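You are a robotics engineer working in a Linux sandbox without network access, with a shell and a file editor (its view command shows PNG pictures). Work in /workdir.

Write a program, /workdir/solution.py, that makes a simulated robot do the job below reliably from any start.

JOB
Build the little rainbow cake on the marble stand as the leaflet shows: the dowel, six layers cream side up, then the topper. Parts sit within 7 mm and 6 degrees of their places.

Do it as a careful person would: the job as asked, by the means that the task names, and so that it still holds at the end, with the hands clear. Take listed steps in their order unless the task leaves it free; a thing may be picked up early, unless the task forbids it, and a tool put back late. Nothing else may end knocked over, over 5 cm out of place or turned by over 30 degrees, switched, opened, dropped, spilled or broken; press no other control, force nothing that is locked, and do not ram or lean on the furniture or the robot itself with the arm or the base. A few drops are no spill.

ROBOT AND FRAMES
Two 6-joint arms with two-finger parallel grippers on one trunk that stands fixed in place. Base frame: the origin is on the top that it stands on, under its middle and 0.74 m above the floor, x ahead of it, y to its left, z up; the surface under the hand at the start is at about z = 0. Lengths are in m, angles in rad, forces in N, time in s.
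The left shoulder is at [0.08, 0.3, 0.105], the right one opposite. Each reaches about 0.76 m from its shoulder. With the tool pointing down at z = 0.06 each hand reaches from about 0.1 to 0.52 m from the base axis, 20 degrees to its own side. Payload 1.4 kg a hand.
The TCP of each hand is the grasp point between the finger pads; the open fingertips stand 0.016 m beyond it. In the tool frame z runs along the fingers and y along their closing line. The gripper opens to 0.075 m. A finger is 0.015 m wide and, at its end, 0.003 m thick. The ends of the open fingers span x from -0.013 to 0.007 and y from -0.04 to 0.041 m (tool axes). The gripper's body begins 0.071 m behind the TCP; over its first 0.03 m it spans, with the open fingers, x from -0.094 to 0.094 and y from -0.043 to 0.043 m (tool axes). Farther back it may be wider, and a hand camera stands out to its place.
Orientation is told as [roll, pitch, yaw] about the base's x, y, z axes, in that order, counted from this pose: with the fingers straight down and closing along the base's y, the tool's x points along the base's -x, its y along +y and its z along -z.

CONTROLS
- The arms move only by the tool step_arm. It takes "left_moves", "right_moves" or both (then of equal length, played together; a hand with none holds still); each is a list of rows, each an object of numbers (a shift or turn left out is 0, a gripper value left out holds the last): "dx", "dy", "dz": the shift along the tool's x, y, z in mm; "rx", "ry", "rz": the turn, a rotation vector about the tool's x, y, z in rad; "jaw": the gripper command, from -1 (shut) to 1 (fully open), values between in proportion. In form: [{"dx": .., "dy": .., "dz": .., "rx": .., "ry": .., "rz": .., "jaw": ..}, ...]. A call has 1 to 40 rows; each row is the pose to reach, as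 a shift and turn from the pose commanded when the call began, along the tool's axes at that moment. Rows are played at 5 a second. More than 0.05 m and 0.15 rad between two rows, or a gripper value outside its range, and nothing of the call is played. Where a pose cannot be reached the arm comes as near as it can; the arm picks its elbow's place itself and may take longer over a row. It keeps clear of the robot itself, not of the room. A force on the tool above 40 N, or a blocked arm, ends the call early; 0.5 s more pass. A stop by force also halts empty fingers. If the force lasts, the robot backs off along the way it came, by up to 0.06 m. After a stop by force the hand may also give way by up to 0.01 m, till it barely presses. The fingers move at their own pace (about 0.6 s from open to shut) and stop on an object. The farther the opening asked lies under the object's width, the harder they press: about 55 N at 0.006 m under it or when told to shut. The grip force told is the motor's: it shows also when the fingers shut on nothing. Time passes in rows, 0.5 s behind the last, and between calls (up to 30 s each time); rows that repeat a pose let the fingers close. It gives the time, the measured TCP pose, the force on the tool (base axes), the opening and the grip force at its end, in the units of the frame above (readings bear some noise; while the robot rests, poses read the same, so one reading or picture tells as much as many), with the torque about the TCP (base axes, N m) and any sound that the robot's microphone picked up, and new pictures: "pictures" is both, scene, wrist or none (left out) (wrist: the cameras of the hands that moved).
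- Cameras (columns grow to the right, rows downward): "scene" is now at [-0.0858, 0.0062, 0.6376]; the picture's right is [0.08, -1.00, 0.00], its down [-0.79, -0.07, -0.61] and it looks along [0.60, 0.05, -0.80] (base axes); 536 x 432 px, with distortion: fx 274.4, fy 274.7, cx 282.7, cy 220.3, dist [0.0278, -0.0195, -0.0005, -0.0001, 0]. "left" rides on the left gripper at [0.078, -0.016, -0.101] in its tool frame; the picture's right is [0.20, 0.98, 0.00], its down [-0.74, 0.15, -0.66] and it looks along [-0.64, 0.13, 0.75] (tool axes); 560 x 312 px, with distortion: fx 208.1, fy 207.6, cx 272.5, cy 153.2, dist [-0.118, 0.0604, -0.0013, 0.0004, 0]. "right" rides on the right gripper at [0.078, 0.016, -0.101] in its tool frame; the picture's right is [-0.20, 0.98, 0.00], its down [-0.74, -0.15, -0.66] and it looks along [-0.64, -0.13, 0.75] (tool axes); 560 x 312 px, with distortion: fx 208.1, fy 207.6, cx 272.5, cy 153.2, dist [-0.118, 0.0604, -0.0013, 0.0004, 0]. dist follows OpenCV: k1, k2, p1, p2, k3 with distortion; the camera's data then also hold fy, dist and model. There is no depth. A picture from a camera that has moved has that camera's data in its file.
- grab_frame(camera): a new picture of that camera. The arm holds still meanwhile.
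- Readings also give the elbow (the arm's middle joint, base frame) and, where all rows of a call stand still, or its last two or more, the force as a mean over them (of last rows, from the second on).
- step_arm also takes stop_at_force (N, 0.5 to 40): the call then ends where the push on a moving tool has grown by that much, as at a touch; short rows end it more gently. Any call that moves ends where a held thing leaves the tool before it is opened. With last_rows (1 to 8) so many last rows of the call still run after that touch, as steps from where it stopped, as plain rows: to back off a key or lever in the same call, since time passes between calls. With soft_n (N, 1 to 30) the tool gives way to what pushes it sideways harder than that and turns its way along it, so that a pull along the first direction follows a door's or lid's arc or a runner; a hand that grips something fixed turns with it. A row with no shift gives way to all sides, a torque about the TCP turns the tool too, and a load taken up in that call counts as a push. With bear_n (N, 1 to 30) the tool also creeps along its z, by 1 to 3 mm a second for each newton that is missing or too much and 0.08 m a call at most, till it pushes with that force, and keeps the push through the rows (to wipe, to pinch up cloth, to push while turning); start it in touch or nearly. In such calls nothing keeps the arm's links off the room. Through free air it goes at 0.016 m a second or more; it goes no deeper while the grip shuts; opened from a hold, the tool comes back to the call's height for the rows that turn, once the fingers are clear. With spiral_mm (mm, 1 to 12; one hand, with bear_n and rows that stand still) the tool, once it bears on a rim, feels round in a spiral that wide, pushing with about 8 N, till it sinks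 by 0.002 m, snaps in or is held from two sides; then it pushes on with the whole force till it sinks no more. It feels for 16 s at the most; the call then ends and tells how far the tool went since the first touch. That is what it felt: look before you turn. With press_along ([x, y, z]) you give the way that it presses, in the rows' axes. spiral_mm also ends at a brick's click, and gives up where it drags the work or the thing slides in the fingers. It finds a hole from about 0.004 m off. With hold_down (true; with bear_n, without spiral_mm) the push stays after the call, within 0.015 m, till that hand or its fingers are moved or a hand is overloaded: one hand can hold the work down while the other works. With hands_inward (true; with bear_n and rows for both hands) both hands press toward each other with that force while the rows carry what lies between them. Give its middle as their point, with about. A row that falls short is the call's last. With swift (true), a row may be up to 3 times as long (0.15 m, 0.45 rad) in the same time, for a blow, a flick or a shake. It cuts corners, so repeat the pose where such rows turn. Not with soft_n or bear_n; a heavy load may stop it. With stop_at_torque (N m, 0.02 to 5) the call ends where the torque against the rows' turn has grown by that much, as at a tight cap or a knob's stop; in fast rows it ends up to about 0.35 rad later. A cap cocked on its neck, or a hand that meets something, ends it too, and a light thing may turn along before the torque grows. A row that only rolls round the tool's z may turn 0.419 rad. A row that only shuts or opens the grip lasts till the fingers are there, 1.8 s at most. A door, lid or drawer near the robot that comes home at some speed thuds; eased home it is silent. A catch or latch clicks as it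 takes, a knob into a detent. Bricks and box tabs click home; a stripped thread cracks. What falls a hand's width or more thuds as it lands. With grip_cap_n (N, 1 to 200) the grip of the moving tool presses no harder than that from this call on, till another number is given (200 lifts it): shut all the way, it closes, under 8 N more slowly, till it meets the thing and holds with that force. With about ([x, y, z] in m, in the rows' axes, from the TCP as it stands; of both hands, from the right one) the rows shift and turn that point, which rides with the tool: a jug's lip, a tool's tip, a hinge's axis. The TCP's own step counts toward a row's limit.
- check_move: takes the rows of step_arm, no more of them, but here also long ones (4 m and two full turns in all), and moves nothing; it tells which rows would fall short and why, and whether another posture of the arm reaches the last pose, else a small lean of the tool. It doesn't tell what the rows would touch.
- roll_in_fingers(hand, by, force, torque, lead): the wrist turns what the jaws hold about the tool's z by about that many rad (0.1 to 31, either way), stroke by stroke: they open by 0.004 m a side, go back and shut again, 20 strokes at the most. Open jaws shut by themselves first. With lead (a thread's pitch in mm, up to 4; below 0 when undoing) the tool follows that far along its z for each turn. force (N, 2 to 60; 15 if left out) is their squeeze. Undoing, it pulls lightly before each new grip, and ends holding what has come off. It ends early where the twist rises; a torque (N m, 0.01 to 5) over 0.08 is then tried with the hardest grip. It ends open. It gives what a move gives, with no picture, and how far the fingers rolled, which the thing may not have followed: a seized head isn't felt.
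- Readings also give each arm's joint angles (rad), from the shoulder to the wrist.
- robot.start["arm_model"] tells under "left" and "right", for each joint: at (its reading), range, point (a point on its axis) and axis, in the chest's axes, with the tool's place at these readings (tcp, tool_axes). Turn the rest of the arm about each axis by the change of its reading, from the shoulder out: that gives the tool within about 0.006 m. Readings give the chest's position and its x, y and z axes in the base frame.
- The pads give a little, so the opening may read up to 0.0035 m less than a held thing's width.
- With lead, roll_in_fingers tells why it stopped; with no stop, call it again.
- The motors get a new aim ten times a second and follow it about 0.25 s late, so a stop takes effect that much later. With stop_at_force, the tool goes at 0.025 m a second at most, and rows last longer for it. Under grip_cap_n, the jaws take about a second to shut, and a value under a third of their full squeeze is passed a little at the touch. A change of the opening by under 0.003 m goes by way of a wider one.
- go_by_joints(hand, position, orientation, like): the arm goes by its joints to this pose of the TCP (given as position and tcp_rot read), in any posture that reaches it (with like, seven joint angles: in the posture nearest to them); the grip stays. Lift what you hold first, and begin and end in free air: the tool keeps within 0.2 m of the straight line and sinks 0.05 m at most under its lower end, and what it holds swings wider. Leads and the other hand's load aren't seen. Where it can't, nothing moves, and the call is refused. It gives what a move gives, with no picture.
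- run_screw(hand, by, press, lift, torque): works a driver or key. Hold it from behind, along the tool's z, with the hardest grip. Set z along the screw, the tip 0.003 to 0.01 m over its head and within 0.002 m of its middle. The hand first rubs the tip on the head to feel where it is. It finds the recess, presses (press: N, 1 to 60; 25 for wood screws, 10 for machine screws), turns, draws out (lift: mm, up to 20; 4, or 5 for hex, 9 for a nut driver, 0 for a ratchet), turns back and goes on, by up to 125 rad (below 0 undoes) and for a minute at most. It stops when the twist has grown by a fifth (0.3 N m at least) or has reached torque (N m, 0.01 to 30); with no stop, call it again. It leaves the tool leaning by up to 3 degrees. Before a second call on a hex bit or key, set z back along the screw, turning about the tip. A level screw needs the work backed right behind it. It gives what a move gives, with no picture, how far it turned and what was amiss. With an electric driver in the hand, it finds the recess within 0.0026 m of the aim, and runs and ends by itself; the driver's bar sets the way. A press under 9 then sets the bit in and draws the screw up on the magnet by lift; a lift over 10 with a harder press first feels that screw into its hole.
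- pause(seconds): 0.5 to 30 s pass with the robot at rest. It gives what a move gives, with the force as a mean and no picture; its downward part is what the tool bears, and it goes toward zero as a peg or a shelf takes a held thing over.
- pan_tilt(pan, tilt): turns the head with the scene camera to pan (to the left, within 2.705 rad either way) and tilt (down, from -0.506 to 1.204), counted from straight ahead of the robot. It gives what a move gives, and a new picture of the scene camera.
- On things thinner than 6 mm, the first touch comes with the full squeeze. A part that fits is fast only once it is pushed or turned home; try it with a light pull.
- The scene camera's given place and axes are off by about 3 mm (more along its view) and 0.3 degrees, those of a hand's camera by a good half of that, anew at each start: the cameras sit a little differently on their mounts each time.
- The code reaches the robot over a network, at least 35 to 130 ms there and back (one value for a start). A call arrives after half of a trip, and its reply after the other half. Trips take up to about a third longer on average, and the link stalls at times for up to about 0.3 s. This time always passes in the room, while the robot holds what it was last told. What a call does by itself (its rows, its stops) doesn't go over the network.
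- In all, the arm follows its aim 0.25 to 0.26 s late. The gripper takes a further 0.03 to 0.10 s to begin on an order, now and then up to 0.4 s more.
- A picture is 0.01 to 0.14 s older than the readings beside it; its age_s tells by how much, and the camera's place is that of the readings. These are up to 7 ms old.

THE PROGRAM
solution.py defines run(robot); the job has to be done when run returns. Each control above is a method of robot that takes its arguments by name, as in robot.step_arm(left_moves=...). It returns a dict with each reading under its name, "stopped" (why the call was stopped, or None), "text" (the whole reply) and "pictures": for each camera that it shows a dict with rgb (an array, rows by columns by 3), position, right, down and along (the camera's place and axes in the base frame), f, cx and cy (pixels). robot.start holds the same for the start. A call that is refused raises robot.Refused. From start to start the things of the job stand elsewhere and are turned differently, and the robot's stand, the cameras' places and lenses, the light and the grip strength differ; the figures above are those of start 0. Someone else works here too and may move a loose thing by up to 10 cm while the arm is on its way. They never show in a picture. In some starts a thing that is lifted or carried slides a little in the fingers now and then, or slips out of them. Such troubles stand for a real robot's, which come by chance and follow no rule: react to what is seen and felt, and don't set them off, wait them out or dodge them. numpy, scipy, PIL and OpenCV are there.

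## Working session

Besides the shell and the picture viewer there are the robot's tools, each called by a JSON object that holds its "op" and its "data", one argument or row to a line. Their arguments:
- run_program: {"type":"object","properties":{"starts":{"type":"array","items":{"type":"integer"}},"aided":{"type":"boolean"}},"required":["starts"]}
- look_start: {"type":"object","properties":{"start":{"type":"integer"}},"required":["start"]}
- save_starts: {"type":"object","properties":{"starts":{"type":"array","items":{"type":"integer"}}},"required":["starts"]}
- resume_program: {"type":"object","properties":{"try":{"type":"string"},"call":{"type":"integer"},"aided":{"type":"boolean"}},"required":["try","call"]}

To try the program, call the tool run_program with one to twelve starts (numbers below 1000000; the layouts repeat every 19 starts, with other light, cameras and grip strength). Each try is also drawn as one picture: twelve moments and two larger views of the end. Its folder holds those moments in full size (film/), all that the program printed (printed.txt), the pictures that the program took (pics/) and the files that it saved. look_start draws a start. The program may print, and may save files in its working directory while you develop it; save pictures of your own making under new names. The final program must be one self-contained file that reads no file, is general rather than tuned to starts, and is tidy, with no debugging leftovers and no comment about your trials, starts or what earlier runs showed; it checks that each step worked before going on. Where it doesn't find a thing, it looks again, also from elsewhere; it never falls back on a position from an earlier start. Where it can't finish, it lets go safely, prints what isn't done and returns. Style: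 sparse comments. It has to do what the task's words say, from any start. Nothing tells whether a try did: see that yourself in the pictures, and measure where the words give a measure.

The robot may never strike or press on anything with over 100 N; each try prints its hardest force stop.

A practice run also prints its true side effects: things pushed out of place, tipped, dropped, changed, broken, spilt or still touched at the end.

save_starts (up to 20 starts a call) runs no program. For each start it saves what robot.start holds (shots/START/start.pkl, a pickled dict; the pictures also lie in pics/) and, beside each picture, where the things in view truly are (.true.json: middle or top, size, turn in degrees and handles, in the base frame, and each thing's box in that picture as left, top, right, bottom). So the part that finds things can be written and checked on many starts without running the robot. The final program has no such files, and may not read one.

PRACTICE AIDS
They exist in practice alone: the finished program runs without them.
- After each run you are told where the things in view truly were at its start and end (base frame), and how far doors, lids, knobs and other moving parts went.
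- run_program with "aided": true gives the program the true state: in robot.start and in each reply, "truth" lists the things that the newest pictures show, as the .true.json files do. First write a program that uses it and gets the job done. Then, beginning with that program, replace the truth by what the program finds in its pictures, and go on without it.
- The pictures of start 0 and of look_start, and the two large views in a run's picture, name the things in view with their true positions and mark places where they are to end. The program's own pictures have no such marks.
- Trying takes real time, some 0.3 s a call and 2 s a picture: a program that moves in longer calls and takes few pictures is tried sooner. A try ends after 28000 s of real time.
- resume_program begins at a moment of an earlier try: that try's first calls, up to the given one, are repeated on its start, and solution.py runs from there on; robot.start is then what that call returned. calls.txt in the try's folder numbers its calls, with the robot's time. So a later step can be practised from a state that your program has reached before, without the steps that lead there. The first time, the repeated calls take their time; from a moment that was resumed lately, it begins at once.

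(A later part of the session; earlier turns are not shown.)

```bash
cd /workdir && cat src/find.py src/topper.py
```

```text
ORDER = ["purple", "blue", "green", "yellow", "orange", "red"]
# Logarithms of a sponge's colour over that of its cream, less their mean.
TINTS = {"purple": (0.03, -0.36, 0.33), "blue": (-0.40, -0.08, 0.48), "green": (-0.22, 0.38, -0.16),
         "yellow": (0.38, 0.27, -0.65), "orange": (0.58, 0.05, -0.63), "red": (0.63, -0.27, -0.36),
         "pink": (0.14, -0.16, 0.02), "brown": (0.24, 0.0, -0.24)}
CREAM_CAST = np.array([1.07, 1.01, 0.92])

BOARD = 0.008
BOARD_HALF, REST_HALF = np.array([0.37, 0.16, BOARD / 2]), np.array([0.06, 0.025, 0.019])
LAYER_R, LAYER_H, SPONGE_H, HOLE_R, BEADS, BEAD_RING = 0.028, 0.016, 0.0125, 0.006, 15, 0.0225
STAND_R, STAND_TOP, SOCKET = 0.075, 0.042, 0.0235
DOWEL_R, DOWEL_L, BORE_R = 0.005, 0.119, 0.0027
POLE = DOWEL_L - SOCKET
REST_TOP, REST_DOWEL_TOP = 0.038, 0.133
LEAFLET_W, LEAFLET_H, LEAFLET_SLOPE = 0.42, 0.265, 0.5

SPONGE = Lathe([(HOLE_R, 0), (LAYER_R, 0), (LAYER_R, SPONGE_H), (HOLE_R, SPONGE_H), (HOLE_R, 0), (0, 0)],
               [0, 0, 0, 2, 3])
CREAM_BAND = Lathe([(0.027, SPONGE_H), (0.026, 0.0147), (BEAD_RING, 0.0157), (0.019, 0.0147), (0.018, SPONGE_H)],
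                   [1] * 4)
CREAM = Balls(ring(BEAD_RING, 0.0128, BEADS), 0.0051, 0.0035, 1)


def pole(height):
    return Lathe([(DOWEL_R, 0), (DOWEL_R, height), (BORE_R, height), (0, height)], [4, 4, 5])


def layer_shape(cream, spike=0.0):
    return Shape([SPONGE, cream] + [pole(spike)] * (spike > 0), [(LAYER_R, 0), (LAYER_R, LAYER_H), (DOWEL_R, spike)],
                 LAYER_H / 2 * UP, ((1, 4), (0, 2), (), ()))


LAYER = layer_shape(CREAM_BAND)


class Plan:
    """A picture laid out flat on a level plane over the table."""
    CELL = 0.0025

    def __init__(self, view, z, hidden=False):
        x, y = np.meshgrid(np.arange(0, 0.74, self.CELL), np.arange(-0.62, 0.66, self.CELL), indexing="ij")
        self.points = np.stack([x, y, np.full_like(x, z)], -1)
        self.rgb = blur(sample(view, self.points), 0.8)
        self.seen = view.inside(view.project(self.points)) & (sample(view, self.points, (view.robot | hidden) * 1.0) < 0.5)

    def at(self, image, offsets):
        return np.stack([np.roll(image, -np.round(o[:2] / self.CELL).astype(int), (0, 1)) for o in np.array(offsets)])

    def peaks(self, score, floor):
        i, j = np.nonzero((score == ndimage.maximum_filter(score, 15)) & (score > floor) & self.seen)
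        return [(self.points[i[k], j[k]], score[i[k], j[k]]) for k in np.argsort(-score[i, j])]


def layer_spots(view):
    """Pale rings round coloured middles; a tilted layer's ring looks narrower."""
    plan = Plan(view, BOARD + SPONGE_H)
    pale, plain = np.log(plan.rgb.min(-1) + 20), -2 * saturation(plan.rgb)
    inner, *outer = (np.array([plan.at(x, ring(r, 0, 12)) for x in (pale, plain)]) for r in (0.0095, 0.0175, 0.022))
    step = (np.array(outer) - inner).min(1).max(0)
    return [p for p, _ in plan.peaks(blur(np.sort(step, 0)[1:5].mean(0), 1), 0.06)[:16]]


def colour_name(colours):
    if 0 not in colours or 1 not in colours or saturation(colours[1]) > 0.42:
        return None
    tint = np.log(np.maximum(colours[0], 4) / np.maximum(colours[1], 4))
    dark, tint = tint.max() < -0.65, tint - tint.mean()
    name = max(TINTS, key=lambda n: unit(TINTS[n]) @ tint)
    strength = np.linalg.norm(tint)
    if name in ("orange", "brown"):
        name = "brown" if dark else "orange"
    if unit(TINTS[name]) @ tint > 0.95 * strength and strength > 0.55 * np.linalg.norm(TINTS[name]):
        return name


def sponge_hues(name):
    """A function that tells how plain each pixel is and how much it has of this sponge's colour."""
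    def hues(rgb):
        shares = np.log((np.abs(rgb) + 3) / CREAM_CAST) @ unit(np.array([TINTS[n] for n in ORDER])).T
        own, most = shares[..., ORDER.index(name)], np.maximum(shares.max(-1), 0.01)
        shade = np.minimum((own / norm(TINTS[name]) - 0.4) / 0.3, (own / most - 0.975) / 0.02)
        return np.clip([plainness(rgb), shade, 0 * shade], 0, 1)

    return hues


def fit_layer(view, T, loose, hidden=False, spike=0.0, rough=True):
    radius = LAYER_R * view.f[0] / norm(T[:3, 3] - view.T[:3, 3]) * rough
    found = fit(view, layer_shape(CREAM_BAND, spike), T, (3, 2) if radius > 30 else (2, 1) if radius > 18 else (1,), loose, hidden)
    if found.match > 0.4:
        beads = sample(view, apply(found.T, ring(0.0215, 0.015, 120))).min(-1)
        spin = turn(UP, -np.angle(np.fft.rfft(beads)[BEADS]) / BEADS)
        found = fit(view, layer_shape(CREAM, spike), found.T @ pose(spin), (1,), loose, hidden)
    found.name = colour_name(found.colours)
    return found


def find_layers(view, room, loose=(0.03, 0.2)):
    """The layers that lie cream side up, by name."""
    layers = {}
    for p in layer_spots(view):
        found = fit_layer(view, pose(p=room.landing(view, p, SPONGE_H) - SPONGE_H * UP), loose)
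        if found.name and found.match > max(0.75, layers[found.name].match if found.name in layers else 0):
            layers[found.name] = found
    return layers


def find_stand(view, room):
    """The middle of the stand's top: pale and plain, with a round edge."""
    plan = Plan(view, STAND_TOP)
    grey = np.log(plan.rgb.mean(-1) + 10)
    warm = np.log((plan.rgb[..., 0] + 10) / (plan.rgb[..., 2] + 10))
    pale = (saturation(plan.rgb) < 0.25) & (plan.rgb.min(-1) > 90)
    inner, outer = ring(STAND_R - 0.004, 0, 36), ring(STAND_R + 0.004, 0, 36)
    edge = plan.at(grey, inner) - plan.at(grey, outer) + np.abs(plan.at(warm, inner) - plan.at(warm, outer))
    edge = np.where(plan.at(pale, inner), np.tanh(edge / 0.12), -0.5) * plan.at(plan.seen, outer)
    found = plan.peaks(edge.mean(0) * (room.off_board(plan.points) < 0), 0.62)
    return found and Fit(pose(p=found[0][0]), found[0][1])


def woodiness(rgb):
    red, green, blue = np.moveaxis(np.log(rgb + 10), -1, 0)
    return np.clip((red - blue - 0.22) / 0.15, 0, 1) * (np.abs(green - 0.55 * red - 0.45 * blue) < 0.12)


def find_dowel(view):
    """Where a thin pale upright line rises from a wooden block."""
    plan = Plan(view, REST_TOP)
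    pale = blur(np.log(np.where(view.robot, 150, view.rgb.min(-1)) + 10), 0.6)
    side = unit(np.cross(plan.points - view.T[:3, 3], UP)) * 0.011
    ridges = []
    for height in np.linspace(0.008, REST_DOWEL_TOP - REST_TOP - 0.008, 9):
        middle, left, right = (sample(view, plan.points + height * UP + k * side, pale) for k in (0, 1, -1))
        ridges.append(np.tanh(4 * np.maximum(middle - np.maximum(left, right), -0.1)))
    wood = woodiness(plan.rgb)
    block = plan.at(wood, ring(0.018, 0, 12)).mean(0)
    found = plan.peaks(np.mean(ridges, 0) * np.minimum(block / 0.7, 1), 0.45)
    return found[0] if found else None


def find_lying_dowel(view, hidden):
    """A thin pale line on the table; which end is which is left open."""
    plan, found = Plan(view, BOARD + DOWEL_R, hidden), []
    pale = np.log(plan.rgb.min(-1) + 10)
    for R in tipped(circle(45, np.pi), np.pi / 2, 0):
        ridge = np.tanh(8 * np.maximum(pale - plan.at(pale, along(R[:, 1], [-0.009, 0.009])).max(0), -0.04)) * plan.seen
        score = plan.at(ridge, along(R[:, 2], np.linspace(-0.055, 0.055, 23))).mean(0)
        found += [Fit(pose(R, p - DOWEL_L / 2 * R[:, 2]), match) for p, match in plan.peaks(score, 0.3)[:1]]
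    return best_of(found)


def rectangle(x, y):
    corners = [(x, y, 0), (-x, y, 0), (-x, -y, 0), (x, -y, 0)]
    return np.vstack([np.linspace(corners[i - 1], corners[i], n)[1:-1] for i, n in enumerate((6, 12, 6, 12))])


def find_rest(view, hole):
    """Pose of the wooden block round the dowel's hole."""
    def contrast(T):
        inner, outer = (sample(view, apply(T, rectangle(*REST_HALF[:2] + grown))) for grown in (-0.005, 0.005))
        own = np.median(inner, 0)
        return np.mean(np.minimum(norm(outer - own), 30) - norm(inner - own))

    return max((pose(turn(UP, a), hole + d) @ pose(p=0.03 * AHEAD) for a in circle(90)
                for d in np.vstack([np.zeros(3), ring(0.005, 0, 4)])), key=contrast) @ pose(p=-REST_HALF[2] * UP)


def find_board(view):
    """Pose of the grey rectangle on the wood."""
    plan, found = Plan(view, BOARD / 2), []
    wood = (woodiness(plan.rgb) - 0.5) * plan.seen
    for R in turn(UP, np.radians(np.arange(78, 103, 1.5))):
        inner, outer = (plan.at(wood, rectangle(*BOARD_HALF[:2] + grown) @ R.T).mean(0) for grown in (-0.006, 0.006))
        found += [Fit(pose(R, p), score) for p, score in plan.peaks(blur(outer - inner, 1), 0.22)[:1]]
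    return best_of(found)


def find_leaflet(view):
    """The middle of the leaflet's lower edge: paper behind it, wood before and beside it."""
    plan = Plan(view, 0.002)
    wood = woodiness(plan.rgb)
    half = LEAFLET_W / 2
    edge = [((0, y), (-0.008, 0)) for y in np.linspace(-half, half, 15)]
    lean = LEAFLET_SLOPE * np.array([1.0, 0, 0]) + UP
    score = np.mean([np.diff(plan.at(wood, [np.subtract(p, n), np.add(p, n)]), axis=0)[0] for p, n in edge], 0)
    picture = woodiness(blur(view.rgb, 0.8))
    for height in (0.01, 0.03, 0.05):
        for y in (-half, half):
            out, within = (sample(view, plan.points + height * lean + [0, y * k, 0], picture) for k in (1.04, 0.96))
            score = score + (out - within) / 6
    face = [height * lean + [0, y, 0] for height in (0.06, 0.14, 0.24) for y in np.linspace(-half, half, 5) * 0.9]
    score = score - 2 * np.mean([sample(view, plan.points + p, picture) for p in face], 0)
    score = score - (plan.points[..., 0] < 0.33)
    found = plan.peaks(blur(score.astype(np.float32), 1), 0.5)
    return found[0] if found else None


def leaflet_corners(foot, grown=0.0):
    top = LEAFLET_H * (LEAFLET_SLOPE * np.array([1.0, 0, 0]) + UP)
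    return np.array([foot + k * top + [0, y * (LEAFLET_W / 2 + grown), 0] for k in (0, 1) for y in (-1, 1)])


def masked(view, points):
    mask = np.zeros((view.h, view.w), np.uint8)
    corners = np.clip(view.project(points), -3000, 3000).round().astype(np.int32)
    return cv2.fillConvexPoly(mask, cv2.convexHull(corners), 1) > 0


STAND_HOLE = Shape([Lathe([(0.0062, 0), (0.0045, 0), (0, 0)], [0, 1])], [(0.0062, 0)])
BORE, BARE_TOP = (Shape([Lathe([(DOWEL_R, z), (DOWEL_R, 0), (BORE_R, 0), (0, 0)], [0, 0, 1])], [(DOWEL_R, z), (DOWEL_R, 0)])
                  for z in (-0.003, -0.02))
DOWEL = Shape([Lathe([(0, 0), (DOWEL_R, 0), (DOWEL_R, DOWEL_L), (0, DOWEL_L)], [0] * 3)],
              [(DOWEL_R, z) for z in np.linspace(0, DOWEL_L, 5)], DOWEL_L / 2 * UP)
STAND = Shape([Lathe([(STAND_R, -0.009), (STAND_R, 0), (HOLE_R, 0), (0, 0)], [0, 0, 1])], [(STAND_R, -0.009), (STAND_R, 0)])
SPIKED_STAND = Shape([*STAND.parts, pole(POLE)], [(STAND_R, -0.009), (STAND_R, 0), (DOWEL_R, POLE)])


def trace_dowel(view, T, start, reach, tilt, hidden=False):
    """Move the dowel across the line of sight onto a pale, even stripe between two edges."""
    heights, cell = np.arange(start + 0.003, DOWEL_L - 0.002, 0.001), DOWEL_R / 10
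    middle = apply(T, heights.mean() * UP)
    side = unit(np.cross(T[:3, 2], middle - view.T[:3, 3]))
    half = int((reach + 0.06 * tilt) / cell) + 16
    points = apply(T, along(UP, heights))[:, None] + along(side, np.arange(-half, half + 1) * cell)
    strip = sample(view, points)
    free = (sample(view, points, (view.robot | hidden) * 1.0) < 0.5) & view.inside(view.project(points))
    edge, rough = (norm(ndimage.gaussian_filter(np.log(strip + 10), (1.5, 1, 0), order)) for order in ((0, 1, 0), (1, 0, 0)))
    edge, rough = (edge / (edge + 0.025) - 0.3) * free, rough / (rough + 0.05)
    unlike = ndimage.uniform_filter1d((rough + 4 * np.maximum(saturation(strip) - 0.2, 0)) * free, 13, axis=1)
    score = np.roll(edge, 10, 1) + np.roll(edge, -10, 1) - unlike
    offset = slope = 0.0
    for span, step, lean in ((reach, cell, np.arange(-tilt, tilt + 0.005, 0.01)), (cell, cell / 5, np.linspace(-0.008, 0.008, 9))):
        offsets, slopes = grid(offset + np.arange(-span, span + step / 2, step), slope + lean)
        columns = half + (offsets[:, None] + slopes[:, None] * (heights - heights.mean())) / cell
        scores = ndimage.map_coordinates(score, np.broadcast_arrays(np.arange(len(heights)), columns), order=2).sum(1)
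        scores /= max(free.mean(1).sum(), 5)
        best = (scores - 0.05 * (offsets / reach) ** 2 - 0.05 * (slopes / tilt) ** 2).argmax()
        offset, slope = offsets[best], slopes[best]
    R = swing(T[:3, 2], T[:3, 2] + slope * side) @ T[:3, :3]
    return Fit(pose(R, middle + offset * side - heights.mean() * R[:, 2]), match=scores[best])


def slide_to_foot(view, T, level):
    """Move a standing dowel along the line of sight till it meets the wood at that level."""
    foot = apply(T, (level - T[2, 3]) * UP)
    near = unit((view.T[:3, 3] - foot) * [1, 1, 0]) * (DOWEL_R + 0.0012)
    points = foot + near + along(UP, np.arange(-0.016, 0.016, 0.0005))
    step = ndimage.gaussian_filter1d(saturation(sample(view, points)), 3, order=1)
    if step.min() > -0.012 or not view.inside(view.project(points)).all():
        return T
    return shifted(T, view.at_height(view.project(points[step.argmin()]), level) - near - foot)


def slide_to_end(view, T):
    """Move a hanging dowel along its length to the first edge across it."""
    near = unit((view.T[:3, 3] - T[:3, 3]) * [1, 1, 0]) * 0.8 * DOWEL_R
    shifts = along(T[:3, 2], np.arange(0.018, -0.022, -0.0005))
    points = (T[:3, 3] + near + shifts)[:, None] + along(np.cross(near, UP), np.linspace(-0.55, 0.55, 5))
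    edge = norm(ndimage.gaussian_filter1d(np.log(sample(view, points) + 10).mean(1), 2, 0, 1))
    ends = np.flatnonzero((edge == ndimage.maximum_filter1d(edge, 7)) & (edge > max(0.014, 3 * np.percentile(edge, 25))))
    ends = ends[ends <= ends[:1].sum() + 17]
    return shifted(T, shifts[ends[edge[ends] > 0.4 * edge[ends].max()][0]]) if len(ends) else T


def track_layer(view, name, T, reach, loose, roll=0.0, hidden=False, spike=0.0):
    hues = sponge_hues(name)
    guess = guess_near(view, layer_shape(CREAM_BAND, spike), hues, T, reach, roll, hidden)
    for rough in (False, True) * bool(guess.match > 30):
        found = fit_layer(view, guess.T, loose, hidden, spike, rough)
        if found.match > 0.6 and hues(found.colours.get(0, CREAM_CAST))[1]:
            return found
        log('      reject', name, round(guess.match), round(found.match, 2), found.colours.get(0))


def find_socket(view, near, reach, hidden):
    """A dark spot that has the stand's edge round it."""
    ray, steps = unit(near - view.T[:3, 3]), np.arange(-reach, reach, 0.0005)
    places = near + along(across(ray), steps) + along(np.cross(across(ray), ray), steps)[:, None]
    rim, hole = (np.log(sample(view, places[:, :, None] + ring(k * HOLE_R, 0, 12)) + 10) for k in (1.45, 0.4))
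    dark = np.sort(rim.min(-1))[..., :8].mean(-1) - hole.max(-1).mean(-1) - sample(view, places, view.robot * 1.0)
    peaks = (dark == ndimage.maximum_filter(dark, 9)) & (dark > 0.1)
    best = best_of([Fit(pose(p=p), min(depth, 0.5) / 2 + edge.match) for p, depth in zip(places[peaks], dark[peaks])
                    for edge in seek(view, STAND, pose(p=p), 0.002, hidden)], 0.2)
    return best and fit(view, STAND_HOLE, best.T, (1,), ([0.003, 0.003, 1e-4], 1e-3), hidden)


def find_bare_top(view, near, reach, hidden):
    guess = best_of(seek(view, SPIKED_STAND, pose(p=near - POLE * UP), reach, hidden), 0.1)
    if guess:
        top = guess.p + POLE * UP
        if not sample(view, top[None], (view.robot | hidden) * 1.0):
            return Fit(fit(view, BARE_TOP, pose(p=top), (1,), (0.003, 1e-3), hidden).T, guess.match)
        return Fit(pose(p=near if norm(top - near) < 0.006 else top), guess.match)


def find_mouth(view, count, near, reach, hidden=False):
    """What takes the next part once so many are in place: the stand's hole or the dowel's upper end."""
    if count == 0:
        return find_socket(view, near, reach, hidden)
    bare, down = POLE - (count - 1) * LAYER_H, pose(p=-DOWEL_L * UP)
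    if count == 1:
        top = find_bare_top(view, near, reach, hidden)
    else:
        spike = bare + LAYER_H
        below = track_layer(view, ORDER[count - 2], pose(p=near - spike * UP), reach, (0.006, 0.006), 0, hidden, spike)
        top = below and Fit(below.T @ pose(p=spike * UP), below.match)
    if top and count > len(ORDER):
        return fit(view, BORE, top.T, (1,), ([0.001, 0.001, 0.0003], 1e-3), hidden)
    return top and Fit(trace_dowel(view, top.T @ down, DOWEL_L - bare, 0.003, 0.03, hidden).T @ inv(down), top.match)


PIN_L, CLOUD_Z, CLOUD_R, ARCH_Z, ARCH_R, ARCH_T, TOPPER_H = 0.0225, 0.03, 0.0245, 0.0395, 0.0218, 0.0056, 0.061
BANDS = np.linspace(0.0043, ARCH_R, 7)
ARCH = Lathe([*((r, -ARCH_T / 2) for r in BANDS), *((r, ARCH_T / 2) for r in BANDS[::-1]), (BANDS[0], -ARCH_T / 2)],
             [3, 4, 5, 6, 7, 8, 8, 8, 7, 6, 5, 4, 3, 3], pose(turn(AHEAD, np.pi / 2), ARCH_Z * UP), -0.012)
CLOUD = Lathe([(0, PIN_L), (0.0235, PIN_L), (CLOUD_R, 0.0265), (0.0234, 0.0303), (0.021, 0.033), (0.0146, 0.0384), (0, 0.0404)],
              [1, 0, 0, 0, 0, 0])
TOPPER = Shape([ARCH, CLOUD, Lathe([(0, 0), (0.0017, 0.003), (0.0017, PIN_L)], [2, 2])],
               [(0.0003, 0), (0.024, PIN_L), (CLOUD_R, 0.03)], 0.036 * UP, ((0, 1), (8,), (3, 4, 5), (6, 7)))
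TOPPER.hull = np.vstack([TOPPER.hull] + [apply(ARCH.frame, ring(ARCH_R, side * ARCH_T / 2, 20)[:11]) for side in (1, -1)])
ON_PIN, ON_ARCH = np.radians(44), np.radians(124)


RESTING = np.vstack([tipped(*grid([0], [0], circle(12, np.pi))), tipped(*grid(circle(10), [ON_PIN / 2], circle(6, np.pi))),
                     tipped(*grid(circle(18), [ON_PIN], circle(6, np.pi))), tipped(*grid(circle(24), [ON_ARCH], [np.pi / 2]))])


def rainbow_hues(rgb):
    """How plain, how red and how green or blue each pixel is."""
    red, green, blue = np.moveaxis(np.log(rgb + 10), -1, 0)
    return np.clip([plainness(rgb), (red - 1.4 * green + 0.4 * blue - 0.2) / 0.35,
                    (np.maximum(green, blue) - red - 0.08) / 0.2], 0, 1)


def guess_topper(view, middle, reach, hidden, turns=RESTING):
    return guess_poses(view, TOPPER, rainbow_hues, middle, turns, reach, hidden)


def find_cloth(view, hidden):
    """A solid round the widest cluster of red stripes."""
    plan = Plan(view, 0.02, hidden)
    red = (rainbow_hues(plan.rgb)[1] > 0.4) & plan.seen
    labels = ndimage.label(ndimage.distance_transform_edt(~red) * plan.CELL < 0.022)[0] * red
    sizes = np.bincount(labels[red], minlength=1)
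    if sizes.max() * plan.CELL ** 2 > 0.0015:
        middle, size, angle = cv2.minAreaRect(plan.points[labels == sizes.argmax(), :2].astype(np.float32))
        if max(size) > 0.09:
            return Box(pose(turn(UP, np.radians(angle)), (*middle, 0.03)), np.r_[np.divide(size, 2), 0.03])


def topper_spots(view, hidden):
    """Small things on the table with edges all round, most likely first."""
    free = ~(view.robot | hidden)
    whole, a, b = (blur(x * free, 4) for x in edge_tensor(np.log(blur(view.rgb, 0.7) + 25), 0.08))
    plan = Plan(view, 0.03)
    roundness = sample(view, plan.points, whole - 0.8 * np.hypot(a, b) + blur(rainbow_hues(view.rgb)[1] * free, 4))
    lone = roundness - plan.at(roundness, ring(0.06, 0, 16)).mean(0)
    return [p for p, _ in plan.peaks(lone * (plan.points[..., 0] > 0.1), 0.03)[:8]]


def find_topper(view, room, hidden):
    spots = sorted(topper_spots(view, hidden), key=lambda p: -guess_topper(view, p, 0.024, hidden, RESTING[::5])[0].match)
    best = best_of([guess_topper(view, p, 0.024, hidden)[0] for p in spots[:4]], 90)
    log('topper guess', best and (mm(best.p), round(best.match)))
    return best and room.rested(view, TOPPER, best)


def follow_pin(view, T):
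    """Swing the topper about its cloud onto the brown line that runs out from under it, and end the pin there."""
    middle, side = apply(T, CLOUD_Z * UP), unit(np.cross(T[:3, 2], T[:3, 3] - view.T[:3, 3]))
    swings, lengths = np.arange(-0.3, 0.3, 0.01), np.arange(0.006, CLOUD_Z + 0.005, 0.0005)
    axes = unit(T[:3, 2] + along(side, swings))
    points = middle - axes[:, None] * lengths[:, None]
    brown = blur(np.log(view.rgb + 10) @ np.float32([0, 1, -1.6]), 0.6)
    own, left, right = (sample(view, points + k * 0.0032 * side, brown) for k in (0, 1, -1))
    eye = apply(inv(T), view.T[:3, 3])
    behind = np.isin(TOPPER.cast(eye, apply(inv(T), points).reshape(-1, 3) - eye)[2], (0, 1)).reshape(own.shape)
    free = ~behind & (sample(view, points, view.robot * 1.0) < 0.5)
    scores = np.cumsum((np.tanh(3 * np.maximum(own - np.maximum(left, right), 0)) - 0.3) * free, 1)
    scores -= 30 * swings[:, None] ** 2 + ((lengths - CLOUD_Z) / 0.004) ** 2
    i, j = np.unravel_index(scores.argmax(), scores.shape)
    log('   pin', round(scores[i, j], 1), round(swings[i], 2), mm(lengths[j] - CLOUD_Z), free[i, :j].sum() / 2)
    return pose(swing(T[:3, 2], axes[i]) @ T[:3, :3], points[i, j]) if scores[i, j] > 6 else T


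def track_topper(view, T, reach):
    """One picture doesn't tell how the topper leans toward the camera: that is left as it is."""
    side = unit(np.cross(T[:3, 2], T[:3, 3] - view.T[:3, 3]))
    guess = guess_near(view, TOPPER, rainbow_hues, T, reach, 0.75)
    found = fit(view, TOPPER, guess.T, (1,), (0.003, 0.06), locked=side)
    log('      topper', round(guess.match), mm(guess.axis - T[:3, 2]), round(found.match, 2))
    if guess.match > 40 and found.match > 0.45:
        return Fit(follow_pin(view, found.T), found.match)
```

```bash
cd /workdir && cat src/arm.py src/room.py src/rec.py
```

```text
# One finger's outline in the tool's axes, y counted from its pad.
TIP_BACK, TIP_PAD, TIP_OUT = (-0.0065, 0, 0.016), (0.0063, 0, 0.016), (0.0063, 0.0027, 0.016)
WAIST, SHOULDER, BACK = (0.0068, 0.0071, -0.0114), (0.0069, 0.0232, -0.05), (-0.0463, 0, -0.04)
ROOT_PAD, ROOT_OUT, ROOT_BACK = (0.007, 0, -0.071), (0.007, 0.025, -0.071), (-0.068, 0, -0.071)
WIDE, NARROW, PALM = 0.075, 0.004, -0.066
# The command's lead at which each joint breaks free; the signs keep the tool's own swing small.
STICTION = np.array([0.012, 0.024, -0.027, 0.026, 0.022, 0.016])
WEIGHTS = np.array([0, 0, 11, 7, 2.5, 4, 8])
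LEVERS = (np.triu(np.tile(WEIGHTS, (7, 1))) - np.diag(np.cumsum(WEIGHTS[::-1])[::-1]))[:6]
ERROR_MEAN = np.r_[np.zeros(18), [-0.004, -0.001, -0.001, -0.004, -0.004, -0.005], np.zeros(6)]
ERROR_SPREAD = np.repeat([0.05, 0.05, 0.02, 0.02, 0.008, 0.008, 0.002, 0.002, 0.001, 0.004], 3)


def on_finger(points, opening, side):
    return (np.array(points) + [0, opening / 2, 0]) * [1, side, 1]


def hand_points():
    """Points on the shut hand's surface in the tool's axes, and how each moves as it opens."""
    edges = [(TIP_BACK, ROOT_BACK), (TIP_PAD, ROOT_PAD), (TIP_OUT, WAIST), (WAIST, SHOULDER), (SHOULDER, ROOT_OUT),
             ((-0.0065, 0.0027, 0.016), (-0.075, 0.022, -0.071)), (ROOT_OUT, (-0.075, 0.022, -0.071))]
    finger = np.vstack([np.linspace(a, b, 1 + int(norm(np.subtract(a, b)) / 0.016), False) for a, b in edges])
    body = grid(np.linspace(-0.094, 0.007, 5), np.linspace(-0.045, 0.045, 4), (-0.07, -0.1)).T
    wrist = np.vstack([ring(0.04, z, 8) - [0.044, 0, 0] for z in (-0.13, -0.165, -0.2)])
    camera = np.vstack([grid((0.07, 0.097), (-0.03, 0, 0.03), (-0.09, -0.125)).T, grid((0.03, 0.05), [0], [-0.105]).T])
    points = np.vstack([finger, finger * [1, -1, 1], body, wrist, camera])
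    return points, along(LEFT, np.repeat([0.5, -0.5, 0], [len(finger), len(finger), len(points) - 2 * len(finger)]))


HAND, HAND_OPENS = hand_points()


class Arm:
    """One arm. Joint angles are as read; tool() and solve() add the errors that the pictures have shown."""

    def __init__(self, side, start):
        chest = pose(np.array(start["chest axes"]).T, start["chest position"])
        self.side, self.chain = side, Chain(start["arm_model"][side], chest)
        self.errors, self.aim, self.load = ERROR_MEAN.copy(), None, np.zeros((0, 3))
        self.read(start)
        self.lens = View(start["pictures"][side])
        self.told_mount = self.mount = inv(self.chain.fk(self.q)) @ self.lens.told
        self.droop = np.array([0.002, 0.002, 0.006, 0, 0, 0.001])

    def read(self, reply):
        axes = Rotation.from_euler("xyz", reply[self.side + "_tcp_rot"]).as_matrix() @ TOOL_DOWN
        self.q = self.chain.ik(pose(axes, reply[self.side + "_position"]))
        self.opening = reply[self.side + "_opening"]
        self.lag = np.zeros(6) if self.aim is None else np.clip((self.aim - self.q) / np.abs(0.6 * STICTION), -1, 1)

    def terms(self, q, lag=0.0):
        """How zero offset, gain, sag and backlash add to the joint angles."""
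        T, points, axes = self.chain.frames(q)
        masses = np.concatenate([points, apply(T, [-0.035, 0, -0.09])[..., None, :]], -2)
        torque = (np.cross(UP, LEVERS @ masses) * axes).sum(-1)
        return np.stack(np.broadcast_arrays(1.0, q - self.chain.at, torque, lag), -2)

    def slack(self, terms):
        return (terms * self.errors[:24].reshape(4, 6)).sum(-2)

    def twist(self):
        return pose(rot(self.errors[27:]), self.errors[24:27])

    def tool(self, q=None):
        q, lag = (self.q, self.lag) if q is None else (q, 0.0)
        return self.chain.fk(q + self.slack(self.terms(q, lag))) @ self.twist()

    def solve(self, T, margin=0.07):
        """Joint angles for a pose or a stack of them; NaN where they are out of reach."""
        q = true = self.chain.ik(T @ inv(self.twist()))
        for _ in range(3):
            q = true - self.slack(self.terms(q))
        return np.where(self.leeway(q).min(-1, keepdims=True) > margin, q, np.nan)

    def leeway(self, q):
        return np.minimum(q - np.maximum(self.chain.low, [-1.6, -1.3, 0.3, -2, 0.25, -3]),
                          np.minimum(self.chain.high, [2.0, 2, 2.8, 2, 2.9, 3]) - q)

    def strain(self, q):
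        tight = np.maximum(1 - self.leeway(q) / [0.3, 0.3, 0.6, 0.3, 0.3, 0.3], 0)
        strain = (tight ** 2).sum(-1) + 0.6 * (q[..., 4] - np.pi / 2) ** 2 + 0.2 * q[..., 5] ** 2
        return np.where(np.isnan(strain), np.inf, strain)

    def body(self, q, opening=None):
        """Points on the hand, the links and the load, in the base frame."""
        T, joints = self.tool(q), self.chain.frames(q)[1]
        spine = np.concatenate([np.linspace(joints[..., i, :], joints[..., i + 1, :], 5, axis=-2) for i in (1, 2)], -2)
        links = (spine[..., None, :] + 0.04 * np.vstack([np.eye(3), -np.eye(3)])).reshape(q.shape[:-1] + (60, 3))
        hand = HAND + np.multiply.outer(self.opening if opening is None else opening, HAND_OPENS)
        return np.concatenate([apply(T, hand), links, apply(T, self.load)], -2)

    def own_mask(self, opening):
        mask = np.zeros((self.lens.h, self.lens.w), np.uint8)
        pieces = [[TIP_BACK, TIP_PAD, TIP_OUT, WAIST, ROOT_PAD, ROOT_BACK], [WAIST, SHOULDER, ROOT_OUT, ROOT_PAD, BACK]]
        pieces = [on_finger(p, opening, side) for p in pieces for side in (1, -1)]
        for piece in pieces + [grid((0.007, -0.07), (-0.05, 0.05), (PALM, -0.1)).T]:
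            corners = self.lens.pixels(apply(inv(self.mount), piece)).round().astype(np.int32)
            cv2.fillConvexPoly(mask, cv2.convexHull(corners), 1)
        return cv2.dilate(mask, np.ones((5, 5))) > 0

    def view(self, picture):
        view = View(picture)
        self.q = self.chain.ik(view.told @ inv(self.told_mount))
        view.arm, view.q, view.lag, view.opening = self, self.q, self.lag, self.opening
        view.T = self.tool() @ self.mount
        view.robot |= self.own_mask(self.opening)
        return view

    def find_mount(self, views):
        """Shift the camera on its mount till the fingers' edges lie where the pictures show them."""
        edges = [(BACK, TIP_BACK, 6), (TIP_PAD, TIP_OUT, 2), (TIP_OUT, WAIST, 3), (WAIST, SHOULDER, 5)]
        points, ahead = [], []
        for side in (1, -1):
            for a, b, n in edges:
                a, b = on_finger([a, b], views[0].opening, side)
                points.extend(np.linspace(a, b, n + 2)[1:-1])
                ahead.extend([unit(b - a) * side * 1e-4] * n)

        def drawn(shift, offset=0):
            return self.lens.pixels(apply(inv(shifted(self.told_mount, shift * 1e-3)), np.add(points, offset)))

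        shift = np.zeros(3)
        for reach in (9, 4):
            uv = drawn(shift)
            normal = unit(drawn(shift, ahead) - uv)[:, ::-1] * [1, -1]
            steps = np.arange(-reach, reach, 0.25)
            u, v = np.moveaxis(uv[:, None] + steps[:, None] * normal[:, None], -1, 0).astype(np.float32)
            profile = np.mean([cv2.remap(view.rgb.max(-1), u, v, cv2.INTER_LINEAR) for view in views], 0)
            seen = uv + steps[ndimage.gaussian_filter1d(profile, 3, order=1).argmax(1), None] * normal
            shift = least_squares(lambda s: np.r_[((drawn(s) - seen) * normal).sum(1) / 0.4, s / 1.5], shift,
                                  loss="soft_l1").x
        self.mount = shifted(self.told_mount, shift * 1e-3)


class Calibration:
    """Fits both arms' errors and the places of landmarks to all that the hand cameras have seen."""

    def __init__(self, arms):
        self.arms, self.sightings = arms, []
        self.mean, self.spread = np.tile(ERROR_MEAN, 2), np.tile(ERROR_SPREAD, 2)
        self.x = self.mean.copy()

    def landmark(self, p, spread):
        self.mean, self.spread, self.x = np.r_[self.mean, p], np.r_[self.spread, spread], np.r_[self.x, p]
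        return slice(len(self.x) - 3, len(self.x))

    def add(self, view, marks):
        """marks: (landmark, place as the view shows it, whether its size told its distance)."""
        if marks:
            marks = [(mark, apply(inv(view.T), p), ranged) for mark, p, ranged in marks]
            self.sightings.append((view.arm, view.q, view.arm.terms(view.q, view.lag), marks))

    def solve(self, tolerances=(20, 8, 4, 4)):
        for tolerance in tolerances:
            H = np.diag(self.spread ** -2)
            g = H @ (self.mean - self.x)
            for arm, q, terms, marks in self.sightings:
                T, joints = arm.chain.jacobian(q + arm.slack(terms))
                camera, first = T @ arm.twist() @ arm.mount, 30 * self.arms.index(arm)
                effects = np.c_[np.tile(joints, 4) * terms.ravel(), np.kron(np.eye(2), T[:3, :3])]
                J, miss, play = np.zeros((3 * len(marks), len(self.x))), [], []
                for rows, (mark, local, ranged) in zip(np.split(J, len(marks)), marks):
                    far, ray = norm(local), unit(camera[:3, :3] @ local)
                    depth = np.outer(ray, ray)
                    W = (np.eye(3) - depth) / (0.002 * far) + ranged * depth / (0.025 * far ** 2 + 0.005 * far)
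                    p = apply(camera, local if ranged else unit(local) * norm(self.x[mark] - camera[:3, 3]))
                    W /= np.sqrt(1 + (norm(W @ (self.x[mark] - p)) / tolerance) ** 2)
                    moved = W @ np.c_[np.eye(3), np.cross(p - T[:3, 3], np.eye(3))]
                    rows[:, first:first + 30], rows[:, mark] = moved @ effects, -W
                    miss.extend(W @ (self.x[mark] - p))
                    play.extend(moved @ joints * 0.0015)
                weighted = J.T @ np.linalg.inv(np.eye(len(J)) + np.dot(play, np.transpose(play)))
                H, g = H + weighted @ J, g + weighted @ miss
            self.x = self.x + np.linalg.solve(H, g)
            self.arms[0].errors, self.arms[1].errors = self.x[:30], self.x[30:60]


class Trouble(Exception):
    """A step did not work."""


class Rig:
    """Plays joint paths through step_arm and keeps track of what was commanded."""

    def __init__(self, robot):
        self.robot = robot
        self.arms = [Arm(side, robot.start) for side in ("left", "right")]

    def other(self, arm):
        return self.arms[1 - self.arms.index(arm)]

    def call(self, control, **arguments):
        try:
            reply = getattr(self.robot, control)(**arguments)
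        except self.robot.Refused as refusal:
            raise Trouble(f"refused: {refusal}") from refusal
        for arm in self.arms:
            arm.read(reply)
        return reply

    def anchor(self, arm, q):
        """Command an absolute pose, so that the rows that follow have a known origin."""
        arm.aim = np.clip(q, arm.chain.low + 0.01, arm.chain.high - 0.01)
        T = arm.chain.fk(arm.aim)
        angles = Rotation.from_matrix(T[:3, :3] @ TOOL_DOWN).as_euler("xyz")
        self.call("go_by_joints", hand=arm.side, position=T[:3, 3].tolist(), orientation=angles.tolist(),
                  like=np.insert(arm.aim, 2, 0).tolist())

    def play(self, paths, opening=None):
        """Follow a path for each arm; the fingers go to the opening over the last rows."""
        if any(np.isnan(path).any() for path in paths.values()):
            raise Trouble("a move is out of reach")
        count = max(len(path) for path in paths.values())
        for first in range(0, count, 40):
            moves, before, numbers = {}, [arm.aim for arm in paths], range(first, min(first + 40, count))
            for arm, path in paths.items():
                path = np.take(path, numbers, 0, mode="clip")
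                steps, arm.aim = inv(arm.chain.fk(arm.aim)) @ arm.chain.fk(path), path[-1]
                rows = np.c_[steps[:, :3, 3] * 1000, rotvec(steps[:, :3, :3])].tolist()
                for number, row in zip(numbers, rows):
                    row += [] if opening is None or number < count - 4 else [float(2 * opening / WIDE - 1)]
                moves[arm.side + "_moves"] = [dict(zip(("dx", "dy", "dz", "rx", "ry", "rz", "jaw"), row)) for row in rows]
            try:
                reply = self.call("step_arm", **moves)
            except Trouble:
                for arm, aim in zip(paths, before):
                    arm.aim = aim
                raise
            if reply["stopped"] or "out of reach" in reply["text"]:
                for arm in paths:
                    self.anchor(arm, arm.q)
                raise Trouble(reply["stopped"] or "a move fell short")

    def move(self, arm, *paths, opening=None):
        self.play({arm: np.vstack(paths)}, opening)

    def settle(self, arm, *paths):
        """Follow the paths, then let a dying swing leave the joints at their end despite friction."""
        rows = np.vstack(paths)
        aim = rows[-1] - arm.droop
        self.move(arm, rows[:-1], shaken([aim] * 18, 1.25, 0.45), aim)
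        arm.droop += 0.4 * np.clip(np.nan_to_num(arm.solve(arm.tool(), -1) - rows[-1]), -0.006, 0.006)

    def glide(self, arm, goal, step=0.008):
        """Go straight toward the goal, as far as the arm reaches."""
        rows = line(arm, arm.tool(), goal, step)
        rows = rows[np.logical_and.accumulate(reached(rows))]
        if len(rows):
            self.move(arm, shaken(rows))

    def grip(self, arm, opening):
        self.move(arm, [arm.aim] * 2, opening=opening)

    def look(self, arm):
        return arm.view(self.robot.grab_frame(camera=arm.side)["pictures"][arm.side])

    def overlook(self, pan):
        return View(self.call("pan_tilt", pan=pan, tilt=0.95)["pictures"]["scene"])


def spaced(arm, corners, step=0.035, angle=0.11):
    """Joint rows through these corners, no farther apart than a row may be."""
    rows = []
    for a, b in zip(corners, corners[1:]):
        poses = arm.chain.fk(np.linspace(a, b, 9))
        moves = inv(poses[:-1]) @ poses[1:]
        most = max(norm(moves[:, :3, 3]).max() / step, norm(rotvec(moves[:, :3, :3])).max() / angle)
        rows.extend(np.linspace(a, b, int(np.ceil(8 * most - 0.02)) + 1)[1:])
    return np.array(rows[:-1] + [corners[-1]])


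def line(arm, start, goal, step=0.008):
    """Joint rows that carry the tool straight from one pose to another."""
    shift, twist = goal[:3, 3] - start[:3, 3], rotvec(goal[:3, :3] @ start[:3, :3].T)
    parts = np.linspace(0, 1, 2 + int(max(norm(shift) / step, norm(twist) / 0.03)))[1:]
    return arm.solve(pose(turn(twist, parts) @ start[:3, :3], start[:3, 3] + along(shift, parts)), 0.03)


def shaken(rows, first=1.0, last=1.0):
    """The same rows with a swing laid over them that keeps the joints from sticking."""
    sides = (-1) ** (np.arange(len(rows)) // 2)
    return np.vstack([rows + along(STICTION, np.linspace(first, last, len(rows)) * sides), rows[-1]])


def outside(gaps):
    return norm(np.maximum(gaps, 0)) + np.minimum(gaps.max(-1), 0)


class Box:
    def __init__(self, T, half):
        self.back, self.half = inv(T), half
        self.hull = apply(T, grid(*[(-1, 1)] * 3).T * half)

    def distance(self, points):
        return outside(np.abs(apply(self.back, points)) - self.half)


class Cylinder:
    def __init__(self, T, radius, height):
        self.back, self.half = inv(T @ pose(p=height / 2 * UP)), (radius, height / 2)
        self.hull = apply(T, np.vstack([ring(radius, 0, 16), ring(radius, height, 16)]))

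    def distance(self, points):
        local = apply(self.back, points)
        return outside(np.stack([norm(local[..., :2]), np.abs(local[..., 2])], -1) - self.half)


def apart(points, others):
    return np.minimum(cKDTree(others.reshape(-1, 3)).query(points, distance_upper_bound=0.1)[0].min(-1), 0.1)


class Room:
    """The board, the stand and the other solids on the table, by name."""

    def __init__(self, rig):
        self.rig, self.board, self.stand = rig, None, None
        self.things = {"trunk": Cylinder(np.eye(4), 0.035, 0.7), "trunk foot": Cylinder(np.eye(4), 0.058, 0.08)}

    def height(self, points):
        return np.minimum(points[..., 2], self.board.distance(points))

    def distance(self, points, skip=()):
        return np.min([solid.distance(points) for name, solid in self.things.items() if name not in skip], 0)

    def off_board(self, p):
        return outside(np.abs(apply(self.board.back, p))[..., :2] - BOARD_HALF[:2])

    def landing(self, view, p, height):
        """Where the line of sight to p is that high over the stand, the board or the table."""
        uv = view.project(p)
        p = view.at_height(uv, STAND_TOP + height)
        if self.stand is not None and norm((p - self.stand)[:2]) < STAND_R:
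            return p
        outward = self.off_board(view.at_height(uv, BOARD + height))
        return view.at_height(uv, height + BOARD * np.clip(1 - outward / 0.035, 0, 1))

    def rested(self, view, shape, found):
        """The same fit, moved along the line of sight till the thing rests on what is under it."""
        middle = apply(found.T, shape.middle)
        height = middle[2] - apply(found.T, shape.hull)[:, 2].min()
        return Fit(shifted(found.T, self.landing(view, middle, height) - middle), found.match)

    def room_for(self, body, others):
        return np.minimum(np.minimum(self.distance(body), self.height(body)).min(-1), apart(body, others) - 0.013)

    def raised(self, arm, q, z, inward):
        T = arm.tool(q)
        out, side, _ = turn(UP, arm.chain.bearing(T[:3, 3])).T
        p = T[:3, 3] + max(z - T[2, 3], 0) * UP - inward * out
        found = arm.solve(pose(turn(-side, np.arange(0, 1.0, 0.12)) @ T[:3, :3], p), 0.03)
        return found[reached(found)][0] if reached(found).any() else q

    def route(self, arm, start, goal, opening, wanted=0.028):
        """The shortest way from start to goal that keeps clear, and by how much it fails to."""
        ends, other = np.array([start, goal]), self.rig.other(arm)
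        others = other.body(other.q)
        places, rooms = arm.tool(ends)[:, :3, 3], self.room_for(arm.body(ends, opening), others)
        detours = [[self.raised(arm, q, z, inward) for inward in (0, 0.06, 0.13)] for z in (0, 0.09, 0.13, 0.17, 0.21, 0.26)
                   for q in ends]
        ways = [[start, a, b, goal] for leaving, coming in zip(detours[::2], detours[1::2]) for a in leaving for b in coming]
        lengths = norm(np.diff(arm.chain.fk(np.array(ways))[..., :3, 3], axis=1)).sum(1)
        best = None, np.inf
        for i in np.argsort(lengths):
            rows = spaced(arm, ways[i], 0.015, 0.1)
            gone = norm(arm.tool(rows)[:, None, :3, 3] - places)
            need = np.minimum(wanted, (rooms - 0.004 + 0.22 * gone).min(1))
            lack = (need - self.room_for(arm.body(rows, opening), others)).max()
            if lack < best[1]:
                best = spaced(arm, ways[i]), lack
            if lack <= 0:
                break
        return best

    def viewpoint(self, arm, target, points, busy, beside, slope):
        """Joint angles at which this hand's camera sees the points round a target from the side, clear of the busy arm."""
        around, far, rise, pan, dip = grid(np.linspace(-0.8, 0.8, 9), (0.19, 0.215, 0.24, 0.28), slope + np.array([-0.12, 0, 0.12]),
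                                           np.linspace(-0.5, 0.5, 5), (0.05, 0.18, 0.3))
        heading = arm.chain.bearing(target) + around
        rays = turn(UP, heading) @ turn(LEFT, rise) @ AHEAD
        R = tool_axes(heading + pan, 0.85 - rise + dip)
        tools = pose(R, target - along(rays, far) - R @ arm.mount[:3, 3])
        q = arm.solve(tools)
        uv = arm.lens.pixels(apply(inv(tools @ arm.mount), target + points))
        free = ndimage.distance_transform_edt(np.pad(~arm.own_mask(NARROW)[1:-1, 1:-1], 1))
        shown = ndimage.map_coordinates(free, [uv[..., 1], uv[..., 0]], order=0).min(-1)
        costs = arm.strain(q) + 15 * far + 4 * (across(rays) @ across(beside)) ** 4 + 25 * (rise - slope) ** 2
        i = np.flatnonzero(reached(q) & (shown > 14))
        room = self.room_for(arm.body(q[i], NARROW), busy)
        if not (room > 0.008).any():
            raise Trouble("the other hand has nowhere to watch from")
        j = np.argmin(costs[i] + (np.maximum(0.04 - room, 0) / 0.01) ** 2)
        log('viewpoint', arm.side, len(i), [float(x[i[j]].round(2)) for x in (around, far, rise, pan, dip)], 'room', mm(room[j]), 'cos', (across(rays[i[j]]) @ across(beside)).round(2))
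        return q[i[j]]


import pickle, traceback, time as _time
np.set_printoptions(precision=4, suppress=True, linewidth=200)
def mm(x): return (np.asarray(x, float) * 1000).round(1).tolist()
_LOG = open('log.txt', 'w')
_REC = None
def log(*a):
    print('[%d %.0fs]' % (_REC.n, _REC.t), *a, file=_LOG, flush=True)
class Recorder:
    def __init__(s, robot):
        global _REC
        s.robot, s.start, s.Refused, s.n, s.t = robot, robot.start, robot.Refused, 0, robot.start['t']
        s.f = open('rec.pkl', 'wb'); s.truth = {}; s.dump('start', {}, robot.start); _REC = s
    def dump(s, name, k, r):
        r = dict(r)
        for t in r.get('truth') or []: s.truth[t['name']] = t
        if r.get('pictures'):
            r['pictures'] = {c: {**p, 'rgb': cv2.imencode('.png', np.asarray(p['rgb']))[1]} for c, p in r['pictures'].items()}
        pickle.dump((name, k, r), s.f); s.f.flush()
    def __getattr__(s, name):
        def call(**k):
            s.n += 1
            try: r = getattr(s.robot, name)(**k)
            except s.Refused as e:
                s.dump(name, k, {'refused': str(e)}); log('REFUSED', name, e); raise
            s.t = r.get('t', s.t); s.dump(name, k, r)
            odd = [l for l in r['text'].split('\n') if not l.startswith(('t:', 'left_', 'right_', 'chest', 'head', 'truth', 'pictures')) and 'joints allow' not in l and l != 'taken']
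            if odd or r.get('stopped'): log('NOTE', name, r.get('stopped'), str(odd)[:400])
            return r
        return call
_run = run
def run(robot):
    t0 = _time.time()
    try:
        if robot.start['t'] > 1: resumed(Recorder(robot)).build()
        else: _run(Recorder(robot))
    except Exception: log(traceback.format_exc()); print(traceback.format_exc()[-600:])
    log('real', round(_time.time() - t0), 'cpu', round(_time.process_time()))
def truth(part):
    t = _REC.truth.get({'dowel': 'cake dowel', 'topper': 'rainbow topper'}.get(part.name, part.name + ' sponge layer'))
    return ('TRUE', [round(x * 1000) for x in t['centre']], t.get('tilt'), t.get('yaw')) if t else ''

import sys, types, glob
def _register():
    m = sys.modules['sol'] = types.ModuleType('sol')
    for k, v in list(globals().items()):
        if isinstance(v, type) and v.__module__ in (Recorder.__module__, 'sol') and v is not Recorder: v.__module__ = 'sol'; setattr(m, k, v)
def checkpoint(b):
    _register(); robot = b.rig.robot; b.rig.robot = b.views = None
    pickle.dump((b, _REC.truth), open('state_%.1f.pkl' % _REC.t, 'wb')); b.rig.robot = robot
    log('CHECKPOINT')
def resumed(robot):
    _register()
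    f = min(glob.glob('/workdir/runs/*/state_*.pkl'), key=lambda f: abs(float(f.split('state_')[1][:-4]) - robot.start['t']))
    log('resume', f); b, _REC.truth = pickle.load(open(f, 'rb')); b.rig.robot = robot
    return b

_TROUBLES = [0]; _MAXT = 3
def trouble_hook(b):
    _TROUBLES[0] += 1; checkpoint(b)
    if _TROUBLES[0] >= _MAXT: raise RuntimeError('too many troubles')
```

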